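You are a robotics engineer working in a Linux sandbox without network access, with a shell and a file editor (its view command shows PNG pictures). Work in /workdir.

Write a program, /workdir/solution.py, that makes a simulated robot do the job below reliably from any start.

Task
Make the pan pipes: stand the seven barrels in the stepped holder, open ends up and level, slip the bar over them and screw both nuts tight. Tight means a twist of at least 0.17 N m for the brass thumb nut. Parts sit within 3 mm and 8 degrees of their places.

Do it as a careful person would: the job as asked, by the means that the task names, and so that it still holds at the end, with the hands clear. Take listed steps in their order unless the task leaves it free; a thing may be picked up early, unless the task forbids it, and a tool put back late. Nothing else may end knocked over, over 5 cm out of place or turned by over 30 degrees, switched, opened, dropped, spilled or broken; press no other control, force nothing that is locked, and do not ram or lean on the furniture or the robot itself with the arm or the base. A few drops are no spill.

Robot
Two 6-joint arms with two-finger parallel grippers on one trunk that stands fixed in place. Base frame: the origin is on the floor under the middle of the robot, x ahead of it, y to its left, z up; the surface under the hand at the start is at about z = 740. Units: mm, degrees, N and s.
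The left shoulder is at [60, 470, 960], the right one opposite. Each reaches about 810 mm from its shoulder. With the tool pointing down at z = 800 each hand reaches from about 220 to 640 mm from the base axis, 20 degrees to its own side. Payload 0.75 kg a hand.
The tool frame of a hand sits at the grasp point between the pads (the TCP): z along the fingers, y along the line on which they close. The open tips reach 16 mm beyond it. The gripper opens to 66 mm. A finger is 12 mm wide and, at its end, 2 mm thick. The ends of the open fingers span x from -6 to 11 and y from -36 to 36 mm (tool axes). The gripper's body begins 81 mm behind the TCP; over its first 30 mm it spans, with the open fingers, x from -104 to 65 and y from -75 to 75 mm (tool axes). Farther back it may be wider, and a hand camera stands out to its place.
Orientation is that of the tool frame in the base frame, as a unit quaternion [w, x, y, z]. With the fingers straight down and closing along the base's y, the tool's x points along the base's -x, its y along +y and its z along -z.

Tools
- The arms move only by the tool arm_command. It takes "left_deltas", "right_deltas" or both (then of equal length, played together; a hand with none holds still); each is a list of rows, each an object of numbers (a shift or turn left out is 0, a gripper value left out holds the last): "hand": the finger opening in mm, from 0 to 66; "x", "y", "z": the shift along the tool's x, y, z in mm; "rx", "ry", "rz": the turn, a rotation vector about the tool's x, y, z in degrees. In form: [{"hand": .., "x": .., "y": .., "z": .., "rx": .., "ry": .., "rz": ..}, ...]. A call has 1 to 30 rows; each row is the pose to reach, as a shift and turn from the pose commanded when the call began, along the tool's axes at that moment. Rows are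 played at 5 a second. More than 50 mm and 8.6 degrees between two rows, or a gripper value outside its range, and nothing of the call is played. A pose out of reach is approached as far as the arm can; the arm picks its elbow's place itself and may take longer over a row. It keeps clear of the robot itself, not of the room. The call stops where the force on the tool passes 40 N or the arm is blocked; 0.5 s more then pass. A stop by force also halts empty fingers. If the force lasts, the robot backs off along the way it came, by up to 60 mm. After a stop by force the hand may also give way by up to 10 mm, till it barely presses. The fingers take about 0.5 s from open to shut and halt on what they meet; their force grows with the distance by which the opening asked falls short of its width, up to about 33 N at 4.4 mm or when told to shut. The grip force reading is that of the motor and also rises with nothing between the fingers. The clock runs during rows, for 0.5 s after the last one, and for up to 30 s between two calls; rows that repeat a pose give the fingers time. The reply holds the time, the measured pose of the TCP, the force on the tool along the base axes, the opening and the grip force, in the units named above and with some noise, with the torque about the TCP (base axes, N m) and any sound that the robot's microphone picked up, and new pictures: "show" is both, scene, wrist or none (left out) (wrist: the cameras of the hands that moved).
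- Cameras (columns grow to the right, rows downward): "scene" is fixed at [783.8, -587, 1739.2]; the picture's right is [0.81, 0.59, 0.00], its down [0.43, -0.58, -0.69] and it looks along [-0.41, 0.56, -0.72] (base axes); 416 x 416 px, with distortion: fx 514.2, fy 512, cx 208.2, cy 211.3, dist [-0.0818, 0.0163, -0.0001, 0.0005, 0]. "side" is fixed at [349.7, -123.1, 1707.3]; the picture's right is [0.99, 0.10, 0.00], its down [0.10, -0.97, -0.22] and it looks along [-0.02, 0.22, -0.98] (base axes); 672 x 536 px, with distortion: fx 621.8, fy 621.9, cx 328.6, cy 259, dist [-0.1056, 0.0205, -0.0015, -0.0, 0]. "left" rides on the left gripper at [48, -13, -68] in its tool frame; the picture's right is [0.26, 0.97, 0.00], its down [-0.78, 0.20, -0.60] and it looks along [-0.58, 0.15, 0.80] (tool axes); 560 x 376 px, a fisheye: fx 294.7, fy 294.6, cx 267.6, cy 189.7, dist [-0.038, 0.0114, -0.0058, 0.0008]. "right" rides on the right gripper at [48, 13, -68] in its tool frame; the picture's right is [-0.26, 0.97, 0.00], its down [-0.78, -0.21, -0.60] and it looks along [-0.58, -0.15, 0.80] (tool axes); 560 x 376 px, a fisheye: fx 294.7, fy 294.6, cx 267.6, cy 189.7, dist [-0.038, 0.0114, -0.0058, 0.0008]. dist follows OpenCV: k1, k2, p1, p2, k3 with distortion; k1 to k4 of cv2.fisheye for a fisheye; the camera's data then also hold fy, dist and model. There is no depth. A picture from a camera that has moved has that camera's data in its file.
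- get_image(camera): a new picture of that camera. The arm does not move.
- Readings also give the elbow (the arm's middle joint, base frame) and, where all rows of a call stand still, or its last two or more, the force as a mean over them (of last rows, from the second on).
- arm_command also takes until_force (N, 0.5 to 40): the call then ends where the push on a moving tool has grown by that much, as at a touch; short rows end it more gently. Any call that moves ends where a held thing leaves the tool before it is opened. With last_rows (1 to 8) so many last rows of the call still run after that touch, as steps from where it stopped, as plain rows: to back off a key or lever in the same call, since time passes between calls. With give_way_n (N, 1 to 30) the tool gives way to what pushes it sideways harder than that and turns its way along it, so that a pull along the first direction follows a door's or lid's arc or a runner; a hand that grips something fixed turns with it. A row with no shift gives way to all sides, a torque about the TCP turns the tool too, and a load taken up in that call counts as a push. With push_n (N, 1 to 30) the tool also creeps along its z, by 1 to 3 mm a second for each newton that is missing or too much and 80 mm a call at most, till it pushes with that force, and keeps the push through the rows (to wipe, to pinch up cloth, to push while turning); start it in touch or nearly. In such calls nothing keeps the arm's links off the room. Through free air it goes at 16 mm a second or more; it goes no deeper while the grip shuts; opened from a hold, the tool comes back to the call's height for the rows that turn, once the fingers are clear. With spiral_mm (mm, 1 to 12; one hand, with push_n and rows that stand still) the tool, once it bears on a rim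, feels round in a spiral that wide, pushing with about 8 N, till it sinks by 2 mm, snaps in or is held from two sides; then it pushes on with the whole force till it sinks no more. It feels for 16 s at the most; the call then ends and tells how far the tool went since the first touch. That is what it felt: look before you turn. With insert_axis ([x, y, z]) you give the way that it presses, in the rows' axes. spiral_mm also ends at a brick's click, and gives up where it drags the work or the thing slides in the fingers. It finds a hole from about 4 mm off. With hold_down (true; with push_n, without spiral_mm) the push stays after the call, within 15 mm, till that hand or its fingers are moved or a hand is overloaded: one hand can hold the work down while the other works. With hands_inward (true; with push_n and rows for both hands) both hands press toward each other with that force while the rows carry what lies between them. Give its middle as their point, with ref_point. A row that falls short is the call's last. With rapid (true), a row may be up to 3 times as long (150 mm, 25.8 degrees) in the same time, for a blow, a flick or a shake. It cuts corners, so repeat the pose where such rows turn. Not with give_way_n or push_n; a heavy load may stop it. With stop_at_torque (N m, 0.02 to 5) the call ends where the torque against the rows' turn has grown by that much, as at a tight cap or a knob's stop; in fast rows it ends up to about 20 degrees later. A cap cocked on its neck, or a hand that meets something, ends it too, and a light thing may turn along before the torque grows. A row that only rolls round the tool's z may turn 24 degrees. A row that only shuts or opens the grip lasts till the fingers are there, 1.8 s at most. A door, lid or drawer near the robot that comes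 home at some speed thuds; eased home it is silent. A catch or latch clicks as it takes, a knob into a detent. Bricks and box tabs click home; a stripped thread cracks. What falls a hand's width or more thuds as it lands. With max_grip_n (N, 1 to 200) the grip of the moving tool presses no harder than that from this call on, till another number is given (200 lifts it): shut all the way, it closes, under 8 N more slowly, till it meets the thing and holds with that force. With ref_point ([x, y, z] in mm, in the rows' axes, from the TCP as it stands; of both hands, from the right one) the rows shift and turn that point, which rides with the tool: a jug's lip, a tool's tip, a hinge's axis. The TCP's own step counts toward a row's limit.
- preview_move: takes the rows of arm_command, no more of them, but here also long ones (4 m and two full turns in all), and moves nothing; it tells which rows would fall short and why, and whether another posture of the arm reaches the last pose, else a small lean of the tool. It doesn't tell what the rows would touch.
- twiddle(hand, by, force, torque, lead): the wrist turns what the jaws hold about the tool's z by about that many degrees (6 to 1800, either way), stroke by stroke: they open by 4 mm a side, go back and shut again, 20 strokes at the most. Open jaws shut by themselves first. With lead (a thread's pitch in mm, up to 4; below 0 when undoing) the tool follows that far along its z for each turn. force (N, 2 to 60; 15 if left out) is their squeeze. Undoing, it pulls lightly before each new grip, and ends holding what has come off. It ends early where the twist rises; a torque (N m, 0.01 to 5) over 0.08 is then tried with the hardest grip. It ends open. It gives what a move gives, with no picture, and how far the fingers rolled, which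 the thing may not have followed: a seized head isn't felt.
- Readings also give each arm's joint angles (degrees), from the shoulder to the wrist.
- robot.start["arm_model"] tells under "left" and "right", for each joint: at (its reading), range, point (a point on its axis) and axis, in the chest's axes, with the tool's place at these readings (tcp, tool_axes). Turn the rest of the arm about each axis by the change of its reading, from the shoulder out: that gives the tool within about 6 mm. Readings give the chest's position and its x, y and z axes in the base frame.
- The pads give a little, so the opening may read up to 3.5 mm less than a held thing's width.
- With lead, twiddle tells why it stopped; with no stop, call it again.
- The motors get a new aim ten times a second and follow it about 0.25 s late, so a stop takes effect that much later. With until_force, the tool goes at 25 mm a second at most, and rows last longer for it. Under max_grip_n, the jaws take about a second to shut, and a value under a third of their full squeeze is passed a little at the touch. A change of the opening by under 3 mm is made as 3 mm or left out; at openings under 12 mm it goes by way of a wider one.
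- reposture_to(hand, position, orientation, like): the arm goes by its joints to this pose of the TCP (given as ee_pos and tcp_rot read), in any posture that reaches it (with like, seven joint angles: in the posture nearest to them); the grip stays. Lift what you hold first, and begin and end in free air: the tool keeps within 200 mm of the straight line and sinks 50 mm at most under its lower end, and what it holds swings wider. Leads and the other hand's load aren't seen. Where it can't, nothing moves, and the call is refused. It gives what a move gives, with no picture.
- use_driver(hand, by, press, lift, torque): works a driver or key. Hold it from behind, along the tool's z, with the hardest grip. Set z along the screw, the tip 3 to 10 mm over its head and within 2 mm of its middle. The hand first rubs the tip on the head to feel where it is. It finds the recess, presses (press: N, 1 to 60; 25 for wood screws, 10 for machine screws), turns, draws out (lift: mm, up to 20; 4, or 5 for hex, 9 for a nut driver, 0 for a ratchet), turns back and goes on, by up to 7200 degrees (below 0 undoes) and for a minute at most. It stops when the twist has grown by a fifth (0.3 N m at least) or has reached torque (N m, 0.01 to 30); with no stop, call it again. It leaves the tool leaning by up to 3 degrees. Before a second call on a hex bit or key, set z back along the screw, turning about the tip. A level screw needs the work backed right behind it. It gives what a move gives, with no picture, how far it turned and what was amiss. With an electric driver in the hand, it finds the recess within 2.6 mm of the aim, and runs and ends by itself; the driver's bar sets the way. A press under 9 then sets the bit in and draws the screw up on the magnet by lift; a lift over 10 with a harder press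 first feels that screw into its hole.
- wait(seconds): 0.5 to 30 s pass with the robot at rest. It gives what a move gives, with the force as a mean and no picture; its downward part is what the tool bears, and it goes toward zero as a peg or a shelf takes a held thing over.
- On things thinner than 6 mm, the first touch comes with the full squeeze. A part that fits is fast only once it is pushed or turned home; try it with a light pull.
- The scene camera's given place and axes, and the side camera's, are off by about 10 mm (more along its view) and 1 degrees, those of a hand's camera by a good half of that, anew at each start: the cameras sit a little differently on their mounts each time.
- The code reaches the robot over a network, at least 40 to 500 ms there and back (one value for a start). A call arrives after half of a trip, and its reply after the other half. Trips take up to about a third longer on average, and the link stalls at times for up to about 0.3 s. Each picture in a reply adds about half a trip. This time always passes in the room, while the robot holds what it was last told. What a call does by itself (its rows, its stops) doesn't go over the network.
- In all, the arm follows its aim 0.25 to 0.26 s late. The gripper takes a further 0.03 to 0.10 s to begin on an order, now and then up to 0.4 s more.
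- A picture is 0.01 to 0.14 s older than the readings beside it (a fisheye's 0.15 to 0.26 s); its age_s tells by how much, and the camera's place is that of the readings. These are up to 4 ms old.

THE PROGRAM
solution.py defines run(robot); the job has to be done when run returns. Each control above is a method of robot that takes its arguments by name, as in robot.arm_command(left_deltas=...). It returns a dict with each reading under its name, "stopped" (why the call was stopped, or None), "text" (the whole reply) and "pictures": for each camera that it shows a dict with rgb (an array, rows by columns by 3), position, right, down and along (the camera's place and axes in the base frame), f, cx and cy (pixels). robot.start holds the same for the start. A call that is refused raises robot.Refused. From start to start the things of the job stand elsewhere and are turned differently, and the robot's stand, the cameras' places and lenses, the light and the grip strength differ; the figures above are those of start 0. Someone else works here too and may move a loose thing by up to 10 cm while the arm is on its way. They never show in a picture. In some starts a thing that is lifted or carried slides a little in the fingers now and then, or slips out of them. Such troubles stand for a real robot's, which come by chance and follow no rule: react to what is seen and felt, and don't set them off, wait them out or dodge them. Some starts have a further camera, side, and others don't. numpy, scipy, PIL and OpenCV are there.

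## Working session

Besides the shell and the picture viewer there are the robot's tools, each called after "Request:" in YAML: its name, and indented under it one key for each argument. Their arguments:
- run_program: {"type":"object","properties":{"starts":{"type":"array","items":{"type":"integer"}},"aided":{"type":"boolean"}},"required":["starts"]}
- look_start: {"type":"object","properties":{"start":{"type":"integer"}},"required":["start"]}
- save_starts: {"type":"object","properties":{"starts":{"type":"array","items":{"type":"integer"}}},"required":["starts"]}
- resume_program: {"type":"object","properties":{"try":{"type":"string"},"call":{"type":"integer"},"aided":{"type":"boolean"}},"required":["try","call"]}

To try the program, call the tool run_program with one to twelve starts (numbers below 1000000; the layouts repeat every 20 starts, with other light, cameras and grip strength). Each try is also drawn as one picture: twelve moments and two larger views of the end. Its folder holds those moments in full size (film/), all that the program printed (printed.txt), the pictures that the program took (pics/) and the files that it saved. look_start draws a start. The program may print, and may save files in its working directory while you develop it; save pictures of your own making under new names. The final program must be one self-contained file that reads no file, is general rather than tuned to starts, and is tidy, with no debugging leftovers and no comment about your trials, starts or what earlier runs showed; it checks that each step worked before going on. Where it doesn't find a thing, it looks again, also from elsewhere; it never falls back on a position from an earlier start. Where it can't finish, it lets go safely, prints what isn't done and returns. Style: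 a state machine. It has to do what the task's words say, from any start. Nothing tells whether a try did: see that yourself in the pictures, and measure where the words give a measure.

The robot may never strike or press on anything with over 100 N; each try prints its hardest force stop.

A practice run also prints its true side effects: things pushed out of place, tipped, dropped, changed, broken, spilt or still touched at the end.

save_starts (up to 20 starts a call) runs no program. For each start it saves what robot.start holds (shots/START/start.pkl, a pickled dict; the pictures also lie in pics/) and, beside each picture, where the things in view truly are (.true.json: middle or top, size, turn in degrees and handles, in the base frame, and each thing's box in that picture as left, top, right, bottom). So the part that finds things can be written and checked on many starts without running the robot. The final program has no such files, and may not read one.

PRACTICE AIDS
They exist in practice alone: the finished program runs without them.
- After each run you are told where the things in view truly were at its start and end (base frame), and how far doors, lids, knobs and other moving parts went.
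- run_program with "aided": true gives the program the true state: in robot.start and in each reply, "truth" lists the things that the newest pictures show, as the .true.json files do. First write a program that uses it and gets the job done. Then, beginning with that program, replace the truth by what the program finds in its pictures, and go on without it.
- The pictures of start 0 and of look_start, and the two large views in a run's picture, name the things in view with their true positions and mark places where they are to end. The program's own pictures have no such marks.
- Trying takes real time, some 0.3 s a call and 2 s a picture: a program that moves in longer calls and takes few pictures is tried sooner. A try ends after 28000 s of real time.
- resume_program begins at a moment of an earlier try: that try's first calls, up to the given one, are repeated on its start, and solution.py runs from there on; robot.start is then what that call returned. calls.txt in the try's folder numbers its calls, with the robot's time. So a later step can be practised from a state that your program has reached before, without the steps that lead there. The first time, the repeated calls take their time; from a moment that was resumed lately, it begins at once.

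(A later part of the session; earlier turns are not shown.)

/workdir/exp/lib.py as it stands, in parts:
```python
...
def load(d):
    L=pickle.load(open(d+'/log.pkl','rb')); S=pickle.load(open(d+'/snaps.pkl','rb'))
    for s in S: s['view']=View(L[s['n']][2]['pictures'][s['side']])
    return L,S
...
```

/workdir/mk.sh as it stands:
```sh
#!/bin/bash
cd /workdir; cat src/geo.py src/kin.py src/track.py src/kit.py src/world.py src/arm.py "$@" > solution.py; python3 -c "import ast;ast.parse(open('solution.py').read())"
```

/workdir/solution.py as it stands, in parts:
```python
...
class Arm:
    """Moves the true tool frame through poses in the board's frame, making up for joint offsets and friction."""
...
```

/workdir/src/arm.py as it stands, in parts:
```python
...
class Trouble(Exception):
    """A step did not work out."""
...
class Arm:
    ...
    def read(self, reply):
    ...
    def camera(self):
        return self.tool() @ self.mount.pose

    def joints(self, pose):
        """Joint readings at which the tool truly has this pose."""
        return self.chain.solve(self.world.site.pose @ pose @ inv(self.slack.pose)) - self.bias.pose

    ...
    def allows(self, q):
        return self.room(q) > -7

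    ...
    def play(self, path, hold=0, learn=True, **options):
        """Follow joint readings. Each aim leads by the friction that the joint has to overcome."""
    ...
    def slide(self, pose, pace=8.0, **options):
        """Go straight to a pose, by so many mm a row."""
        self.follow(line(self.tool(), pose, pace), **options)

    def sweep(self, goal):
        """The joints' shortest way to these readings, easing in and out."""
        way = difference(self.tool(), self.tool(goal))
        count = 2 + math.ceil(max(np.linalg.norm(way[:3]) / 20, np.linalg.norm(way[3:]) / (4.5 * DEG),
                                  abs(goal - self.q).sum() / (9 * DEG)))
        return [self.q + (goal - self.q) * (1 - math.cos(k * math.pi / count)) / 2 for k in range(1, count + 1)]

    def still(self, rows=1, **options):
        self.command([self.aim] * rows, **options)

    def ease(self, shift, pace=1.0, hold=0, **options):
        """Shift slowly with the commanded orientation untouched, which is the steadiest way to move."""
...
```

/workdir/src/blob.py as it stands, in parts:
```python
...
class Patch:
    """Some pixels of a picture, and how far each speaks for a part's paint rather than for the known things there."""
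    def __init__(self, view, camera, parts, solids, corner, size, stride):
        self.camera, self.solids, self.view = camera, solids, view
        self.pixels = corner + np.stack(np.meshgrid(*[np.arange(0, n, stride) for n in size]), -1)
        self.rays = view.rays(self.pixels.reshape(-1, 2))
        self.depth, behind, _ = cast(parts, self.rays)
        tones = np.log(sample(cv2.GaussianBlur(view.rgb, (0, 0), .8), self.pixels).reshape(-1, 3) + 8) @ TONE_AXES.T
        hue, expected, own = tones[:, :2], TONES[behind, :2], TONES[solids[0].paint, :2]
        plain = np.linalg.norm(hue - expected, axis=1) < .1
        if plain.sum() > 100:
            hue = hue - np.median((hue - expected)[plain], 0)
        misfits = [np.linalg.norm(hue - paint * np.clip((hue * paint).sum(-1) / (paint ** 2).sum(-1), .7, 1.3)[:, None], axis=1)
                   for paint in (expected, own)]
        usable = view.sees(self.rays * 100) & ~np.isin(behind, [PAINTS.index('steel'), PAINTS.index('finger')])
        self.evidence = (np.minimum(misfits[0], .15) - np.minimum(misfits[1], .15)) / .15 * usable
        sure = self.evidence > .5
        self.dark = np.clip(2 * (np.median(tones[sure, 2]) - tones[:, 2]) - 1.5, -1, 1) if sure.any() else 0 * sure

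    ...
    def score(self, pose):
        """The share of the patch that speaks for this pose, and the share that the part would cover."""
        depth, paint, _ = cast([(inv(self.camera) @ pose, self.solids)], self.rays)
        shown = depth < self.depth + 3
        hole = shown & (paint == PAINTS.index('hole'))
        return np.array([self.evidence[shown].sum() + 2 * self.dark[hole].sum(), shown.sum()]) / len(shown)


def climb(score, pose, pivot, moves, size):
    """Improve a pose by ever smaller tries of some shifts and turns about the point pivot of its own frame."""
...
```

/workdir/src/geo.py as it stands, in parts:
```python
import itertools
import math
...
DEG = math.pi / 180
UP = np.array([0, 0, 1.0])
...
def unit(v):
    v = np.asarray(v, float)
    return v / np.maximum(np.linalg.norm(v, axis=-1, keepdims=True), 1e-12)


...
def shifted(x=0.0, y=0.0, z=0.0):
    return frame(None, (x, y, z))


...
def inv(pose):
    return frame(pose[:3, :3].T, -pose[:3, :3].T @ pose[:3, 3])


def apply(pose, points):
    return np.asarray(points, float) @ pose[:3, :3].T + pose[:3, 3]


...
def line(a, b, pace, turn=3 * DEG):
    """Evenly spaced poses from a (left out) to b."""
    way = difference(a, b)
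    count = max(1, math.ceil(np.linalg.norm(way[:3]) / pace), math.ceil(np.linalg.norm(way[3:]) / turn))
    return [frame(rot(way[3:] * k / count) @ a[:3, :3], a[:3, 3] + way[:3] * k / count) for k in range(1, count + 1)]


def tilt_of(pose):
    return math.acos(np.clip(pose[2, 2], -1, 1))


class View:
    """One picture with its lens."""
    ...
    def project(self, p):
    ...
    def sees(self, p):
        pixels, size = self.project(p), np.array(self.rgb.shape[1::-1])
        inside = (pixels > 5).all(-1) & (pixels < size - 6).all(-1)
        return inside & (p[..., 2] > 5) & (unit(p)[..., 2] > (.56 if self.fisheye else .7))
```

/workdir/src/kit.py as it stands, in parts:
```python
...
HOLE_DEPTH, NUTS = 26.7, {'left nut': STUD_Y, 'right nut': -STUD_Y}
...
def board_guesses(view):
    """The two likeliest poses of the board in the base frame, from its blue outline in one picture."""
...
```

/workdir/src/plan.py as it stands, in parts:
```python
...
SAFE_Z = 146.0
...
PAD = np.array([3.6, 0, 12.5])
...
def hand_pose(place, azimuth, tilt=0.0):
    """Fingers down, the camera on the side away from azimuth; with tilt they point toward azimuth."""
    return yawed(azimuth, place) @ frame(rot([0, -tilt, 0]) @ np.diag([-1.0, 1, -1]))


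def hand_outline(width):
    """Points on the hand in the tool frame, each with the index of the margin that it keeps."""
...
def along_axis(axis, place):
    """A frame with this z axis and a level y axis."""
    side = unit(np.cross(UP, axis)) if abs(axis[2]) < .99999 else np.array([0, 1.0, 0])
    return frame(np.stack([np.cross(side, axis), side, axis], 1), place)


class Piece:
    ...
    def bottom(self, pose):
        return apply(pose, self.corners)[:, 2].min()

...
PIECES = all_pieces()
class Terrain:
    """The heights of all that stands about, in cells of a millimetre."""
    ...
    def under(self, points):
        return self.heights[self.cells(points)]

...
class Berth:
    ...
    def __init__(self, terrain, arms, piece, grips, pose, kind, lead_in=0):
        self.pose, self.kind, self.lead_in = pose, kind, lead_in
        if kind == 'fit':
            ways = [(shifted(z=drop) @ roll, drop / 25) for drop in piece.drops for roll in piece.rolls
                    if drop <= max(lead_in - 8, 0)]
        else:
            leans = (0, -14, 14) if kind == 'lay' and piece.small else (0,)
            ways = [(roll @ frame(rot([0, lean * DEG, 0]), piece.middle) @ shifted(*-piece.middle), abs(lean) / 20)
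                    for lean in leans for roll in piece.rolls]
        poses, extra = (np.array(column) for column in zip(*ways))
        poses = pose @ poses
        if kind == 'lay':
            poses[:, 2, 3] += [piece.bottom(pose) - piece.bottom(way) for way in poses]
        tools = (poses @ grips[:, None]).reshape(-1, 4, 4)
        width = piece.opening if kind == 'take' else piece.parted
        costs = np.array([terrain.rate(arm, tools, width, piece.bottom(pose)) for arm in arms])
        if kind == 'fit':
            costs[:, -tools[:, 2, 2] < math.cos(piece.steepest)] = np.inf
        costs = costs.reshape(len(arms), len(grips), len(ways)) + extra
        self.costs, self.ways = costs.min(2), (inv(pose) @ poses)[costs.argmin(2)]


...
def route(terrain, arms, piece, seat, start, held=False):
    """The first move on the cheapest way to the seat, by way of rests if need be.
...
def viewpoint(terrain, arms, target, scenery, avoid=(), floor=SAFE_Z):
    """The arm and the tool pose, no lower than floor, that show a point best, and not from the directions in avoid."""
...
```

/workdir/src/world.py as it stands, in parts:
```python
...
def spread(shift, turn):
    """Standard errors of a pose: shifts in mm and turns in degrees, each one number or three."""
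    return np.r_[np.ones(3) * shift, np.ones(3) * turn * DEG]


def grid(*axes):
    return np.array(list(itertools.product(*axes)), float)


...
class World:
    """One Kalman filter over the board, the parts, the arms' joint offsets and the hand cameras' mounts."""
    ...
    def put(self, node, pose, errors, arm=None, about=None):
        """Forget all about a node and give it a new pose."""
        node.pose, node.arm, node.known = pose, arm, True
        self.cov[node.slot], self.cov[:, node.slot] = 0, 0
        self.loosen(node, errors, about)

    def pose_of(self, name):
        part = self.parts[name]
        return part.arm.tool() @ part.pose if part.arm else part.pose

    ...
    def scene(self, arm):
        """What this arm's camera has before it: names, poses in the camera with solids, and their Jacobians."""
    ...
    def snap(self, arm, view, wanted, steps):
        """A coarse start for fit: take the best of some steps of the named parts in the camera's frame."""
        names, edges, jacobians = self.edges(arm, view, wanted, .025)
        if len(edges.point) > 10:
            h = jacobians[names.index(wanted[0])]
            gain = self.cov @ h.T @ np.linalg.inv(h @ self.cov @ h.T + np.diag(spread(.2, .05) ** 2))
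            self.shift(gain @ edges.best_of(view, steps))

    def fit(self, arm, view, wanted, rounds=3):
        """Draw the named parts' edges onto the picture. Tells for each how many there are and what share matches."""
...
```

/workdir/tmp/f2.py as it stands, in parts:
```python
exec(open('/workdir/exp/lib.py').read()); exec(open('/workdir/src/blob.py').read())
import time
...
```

```bash
cd /workdir && python3 - <<'E'
s=open('src/plan.py').read()
s=s.replace("""        if kind == 'fit':
            costs[:, -tools[:, 2, 2] < math.cos(piece.steepest)] = np.inf
""","""        costs[:, -tools[:, 2, 2] < math.cos(piece.steepest if kind == 'fit' else 53 * DEG)] = np.inf
""")
open('src/plan.py','w').write(s)
s=open('src/geo.py').read()
s=s.replace("import itertools","import collections\nimport itertools")
s=s.replace('''def tilt_of(pose):''','''def angle_between(a, b):
    return math.acos(np.clip(unit(a) @ unit(b), -1, 1))


def tilt_of(pose):''')
open('src/geo.py','w').write(s)
s=open('src/blob.py').read()
s=s.replace("        usable = view.sees(self.rays * 100)","        self.usable = view.sees(self.rays * 100)").replace("/ .15 * usable","/ .15 * self.usable")
s=s.replace("shown = depth < self.depth + 3","shown = (depth < self.depth + 3) & self.usable")
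s=s.rstrip()+"\n\n\n"
open('src/blob.py','w').write(s.lstrip('\n'))
E
cat > src/job.py <<'E'
# ---------------------------------------------------------------- moving about and looking

class Crew:
    """Both arms. One works while the other waits beside its shoulder."""

    def __init__(self, robot):
        self.robot, self.world = robot, World()
        self.arms = [Arm(robot, self.world, side) for side in ('left', 'right')]
        self.arm, self.name = None, None
        self.confirmed, self.refuted = set(), set()

    @property
    def part(self):
        return self.world.parts[self.name]

    @property
    def piece(self):
        return PIECES[self.name]

    def holding(self):
        return self.name is not None and self.part.arm is not None

    def scenery(self):
        return [(part.pose, part.solids) for name, part in self.world.parts.items()
                if part.known and not part.arm and name != self.name]

    def raised(self, tool):
        """This pose, lifted till the hand and its load clear everything."""
        lowest = apply(tool, hand_outline(self.arm.width)[0])[:, 2].min()
        if self.holding():
            lowest = min(lowest, self.piece.bottom(tool @ self.part.pose))
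        return shifted(z=max(SAFE_Z - lowest, 0)) @ tool

    def rise(self):
        arm, tool = self.arm, self.arm.tool()
        if self.raised(tool)[2, 3] > tool[2, 3] + 4:
            path = list(itertools.takewhile(arm.allows, map(arm.joints, line(tool, self.raised(tool), 14))))
            if path:
                arm.play(path)

    def swing(self, tool, **options):
        self.rise()
        arm, path = self.arm, []
        for q in arm.sweep(arm.joints(tool)):
            higher = arm.joints(self.raised(arm.tool(q)))
            path.append(higher if arm.allows(higher) else q)
        arm.play(path, **options)

    def park(self):
        if self.arm:
            self.swing(inv(self.world.site.pose) @ hand_pose(self.arm.chain.shoulder + (300, 0, 100), 0))
        self.arm = None

    def travel(self, arm, tool, hand=None):
        """Go over everything to a pose and look from there."""
        if arm is not self.arm:
            self.park()
            self.arm = arm
        above = self.raised(tool)
        if above[2, 3] < tool[2, 3] + 1:
            self.swing(above, hand=hand, hold=2, look=True)
        else:
            self.swing(above, hand=hand)
            arm.slide(tool, 12, hold=2, look=True)

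    def observe(self, rounds=3):
        """Learn from the working hand's newest picture."""
        known = ['fingers'] + [name for name, part in self.world.parts.items() if part.known]
        self.confirmed, self.refuted = self.world.observe(self.arm, self.arm.view, known, rounds)

    def go_and_see(self, target, avoid=(), arms=None, floor=SAFE_Z, hand=50):
        """Take a picture of a point. Returns the direction of the view, or None if no hand can show it."""
        arm, tool = viewpoint(Terrain(self.world), arms or self.arms, target, self.scenery(), avoid, floor)
        if arm:
            self.travel(arm, tool, hand)
            return unit(target - arm.camera()[:3, 3])

    def patch(self, middle=None, spare=14):
        """The newest picture round the part at work, thought to be at middle; without that, the whole picture."""
        arm = self.arm
        names, parts, _ = self.world.scene(arm)
        parts = [part for name, part in zip(names, parts) if name != self.name]
        if middle is None:
            return Patch(arm.view, arm.camera(), parts, self.piece.solids, np.zeros(2), arm.view.rgb.shape[1::-1], 2)
        point = apply(inv(arm.camera()), middle)
        half = 1.15 * arm.view.focus[0] * math.atan((self.piece.radius + spare) / np.linalg.norm(point))
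        return Patch(arm.view, arm.camera(), parts, self.piece.solids, arm.view.project(point) - half,
                     (2 * half, 2 * half), half / (28 if self.piece.small else 50))

    def recheck(self, moves, pivot):
        """Fit the part at work to its colour in the newest picture. Returns its best pose, the gain, and the match."""
        pose = self.world.pose_of(self.name)
        patch = self.patch(apply(pose, self.piece.middle))
        before = patch.score(pose)[0]
        pose = climb(lambda trial: patch.score(trial)[0], pose, pivot, moves, 4)[1]
        evidence, cover = patch.score(pose)
        return pose, (evidence - before) / (cover + 1e-6), evidence / (cover + 1e-6)

    def check_load(self):
        """Learn from the newest picture with a part in the hand, which may have slid there."""
        arm, part = self.arm, self.part
        self.check_grip()
        self.observe()
        axes = arm.tool()[:3, :3].T
        moves = np.array([[*axes[0], 0, 0, 0], [*axes[2], 0, 0, 0], [0, 0, 0, *axes[1] / self.piece.radius]])
        pose, gain, match = self.recheck(moves, apply(inv(part.pose), PAD))
        if gain > .04 and match > .4:
            self.world.put(part, inv(arm.tool()) @ pose, spread((1.5, .2, 1.5), (.5, 3, .5)), arm, shifted(*PAD))
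            self.observe(4)

    def check_grip(self):
        if self.arm.width < self.piece.width - 5:
            self.world.put(self.part, self.world.pose_of(self.name), spread(0, 0))
            self.part.known = False
            raise Trouble('it slipped out')

    def check_place(self):
        """Learn from the newest picture, which has to show the part at work where it is thought to rest."""
        self.observe()
        pose, gain, match = self.recheck(np.diag([1, 1, 0, 0, 0, 1 / self.piece.radius])[[0, 1, 5]], self.piece.middle)
        if self.name not in self.confirmed:
            if match < .45:
                self.part.known = False
                raise Trouble('it is not where it was')
            self.world.put(self.part, pose, spread(1, 2))

    def examine(self, spot):
        """Look at a spot from three sides and work out how the part at work rests there. False if it is not there."""
        piece, sights, patches = self.piece, [], []
        for _ in range(3):
            sight = self.go_and_see(spot, sights)
            if sight is None:
                return False
            self.observe()
            sights.append(sight)
            patches.append(self.patch(spot, 16 + piece.radius / 4))
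        terrain = Terrain(self.world)
        seats = [self.seat()] + [home[0] for home in piece.homes]

        def score(pose, supported=False):
            evidence, cover = sum(patch.score(pose) for patch in patches)
            corners = apply(pose, piece.corners)
            gap = 0 if supported else (corners[:, 2] - terrain.under(corners)).min()
            return evidence - .02 * min(abs(gap), 8) * cover

        moves = np.diag([1, 1, 1] + [1 / piece.radius] * 3)
        ground = np.r_[spot[:2], terrain.under(spot)]
        poses = [climb(score, pose, piece.middle, moves[:3], 6, 3)[1] for pose in piece.attitudes(ground)]
        poses = sorted(poses[2:], key=score)[-4:] + poses[:2]
        fits = [climb(score, pose, piece.middle, moves, 2) for pose in poses]
        fits += [(1.05 * score(pose, True), pose) for pose in seats]
        pose = max(fits, key=lambda fit: fit[0])[1]
        evidence, cover = sum(patch.score(pose) for patch in patches)
        if evidence <= .45 * cover:
            return False
        self.world.put(self.part, piece.settled(pose, terrain), spread(1, 1))
        return True

    def seat(self, name=None):
        return self.world.pose_of('holder') @ PIECES[name or self.name].seat


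# ---------------------------------------------------------------- the job

OFFSETS = [(0, 0, 0), (0, 0, 0)] + [(1.5 * math.cos(a), 1.5 * math.sin(a), 0) for a in np.radians([0, 180, 90, 270])]


class Job(Crew):
    """The state machine: each state is a method that returns the next one."""

    def __init__(self, robot):
        super().__init__(robot)
        self.troubles, self.tight, self.inspections = collections.Counter(), set(), 0
        self.grip, self.berth, self.way = None, None, None

    def run(self):
        state = self.survey
        while state:
            try:
                state = state()
            except (Trouble, self.robot.Refused) as trouble:
                print(f'{self.name or "the kit"}: {trouble}')
                self.troubles[self.name] += 1
                if state == self.give_up:
                    break
                state = self.recover if self.troubles[self.name] < 8 else self.give_up
        left = [name for name in PIECES if not self.done(name)]
        print('Not done: ' + ', '.join(left) if left else 'The pan pipes are made.')

    def in_place(self, name):
        part, seat = self.world.parts[name], self.seat(name)
        way = part.pose[:3, 3] - seat[:3, 3]
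        sunk = -8 if name in NUTS else -2.5
        return (part.known and not part.arm and np.hypot(*way[:2]) < 3 and sunk < way[2] < 2.5
                and tilt_of(part.pose) < 8 * DEG)

    def done(self, name):
        return self.in_place(name) and (name not in NUTS or name in self.tight)

    def survey(self):
        """Find the board, and learn how each arm and its camera truly stand."""
        world, shifts, turns = self.world, np.arange(-12, 12.1, 1.5), np.arange(-8, 8.1) * DEG
        for arm in self.arms:
            self.arm = arm
            world.snap(arm, arm.view, ['fingers'], grid(shifts, shifts, np.arange(-21, 22, 3), [0], [0], [0]))
            world.observe(arm, arm.view, ['fingers'], 4)
            self.park()
        guesses = board_guesses(View(self.robot.get_image(camera='scene')['pictures']['scene']))
        if not guesses:
            raise Trouble('the board is not in sight')
        guesses.sort(key=lambda pose: -pose[0, 0])
        world.put(world.site, guesses[0], spread((30, 30, 8), (.2, .2, 3)))
        for arm in reversed(self.arms):
            toward = 70 * unit(apply(inv(world.site.pose), arm.chain.shoulder) * (0, 1, 0)) + 20 * UP
            sights = [self.go_and_see(toward, arms=[arm], floor=230, hand=30)]
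            world.snap(arm, arm.view, ['board', 'holder', 'bar'], grid([0], [0], [0], turns, turns, turns[::2]))
            self.observe(6)
            for hand in (10, 40):
                sights.append(self.go_and_see(1.5 * toward, sights, [arm], SAFE_Z + 20, hand))
                self.observe(4)
            if not {'board', 'holder'} <= self.confirmed:
                raise Trouble('the board is not where it seemed')
        return self.choose

    def choose(self):
        for self.name in PIECES:
            if not self.part.known:
                return self.search
            if not self.in_place(self.name):
                return self.pick
            if not self.done(self.name):
                return self.screw
        self.name = None
        return self.inspect

    def search(self):
        """Look over the table for the part, beginning where it was last."""
        last = apply(self.part.pose, self.piece.middle)
        ground = grid(range(-400, 401, 40), range(-560, 561, 40), [0]) + 20 * (self.troubles[self.name] % 2)
        ground[:, 2] = Terrain(self.world).under(ground) + 5
        places = apply(self.world.site.pose, ground)
        near = np.min([np.linalg.norm(places - arm.chain.shoulder, axis=1) for arm in self.arms], 0) < 760
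        ground = ground[near & (places[:, 0] > 220)]
        unseen, tried = ground[np.argsort(np.linalg.norm(ground - last, axis=1))], []
        while len(unseen):
            target, unseen = unseen[0], unseen[1:]
            if self.go_and_see(target, floor=SAFE_Z + 30, hand=66) is None:
                continue
            self.observe()
            patch = self.patch()
            unseen = unseen[~patch.shows(unseen)]
            for spot in sorted(patch.spots(), key=lambda spot: np.linalg.norm(spot - last)):
                if np.linalg.norm(ground - spot, axis=1).min() < 50 and all(np.linalg.norm(spot - t) > 25 for t in tried):
                    tried.append(spot)
                    if self.examine(spot):
                        return self.choose
        raise Trouble('it is nowhere to be seen')

    def pick(self):
        world, part, piece = self.world, self.part, self.piece
        start = along_axis(part.pose[:3, 2], part.pose[:3, 3]) if piece.symmetric and tilt_of(part.pose) > .1 else part.pose
        arm, grip, self.berth, self.way = route(Terrain(world, self.name), self.arms, piece, self.seat(), start)
        self.grip, grip = grip, inv(part.pose) @ start @ grip
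        above = apply(part.pose, piece.corners)[:, 2].max() + 15 - apply(part.pose @ grip, PAD)[2]
        self.travel(arm, shifted(z=above) @ part.pose @ grip, piece.opening)
        self.check_place()
        arm.slide(shifted(z=12) @ part.pose @ grip, 4)
        for up in (5, 0):
            arm.ease((part.pose @ grip)[:3, 3] + up * UP - arm.tool()[:3, 3], 2)
        arm.still(3, hand=0)
        if abs(arm.width + 1 - piece.width) > 3:
            part.known = False
            raise Trouble('the fingers missed it')
        world.put(part, piece.pinched(inv(arm.tool()) @ part.pose), spread((.4, .15, .4), (.3, 1, .3)), arm, shifted(*PAD))
        self.grip = inv(start @ self.grip) @ apply_nothing if False else inv(grip)
        arm.slide(shifted(z=25) @ arm.tool(), 4)
        self.check_grip()
        return self.carry
E
```

```text
(no output)
```

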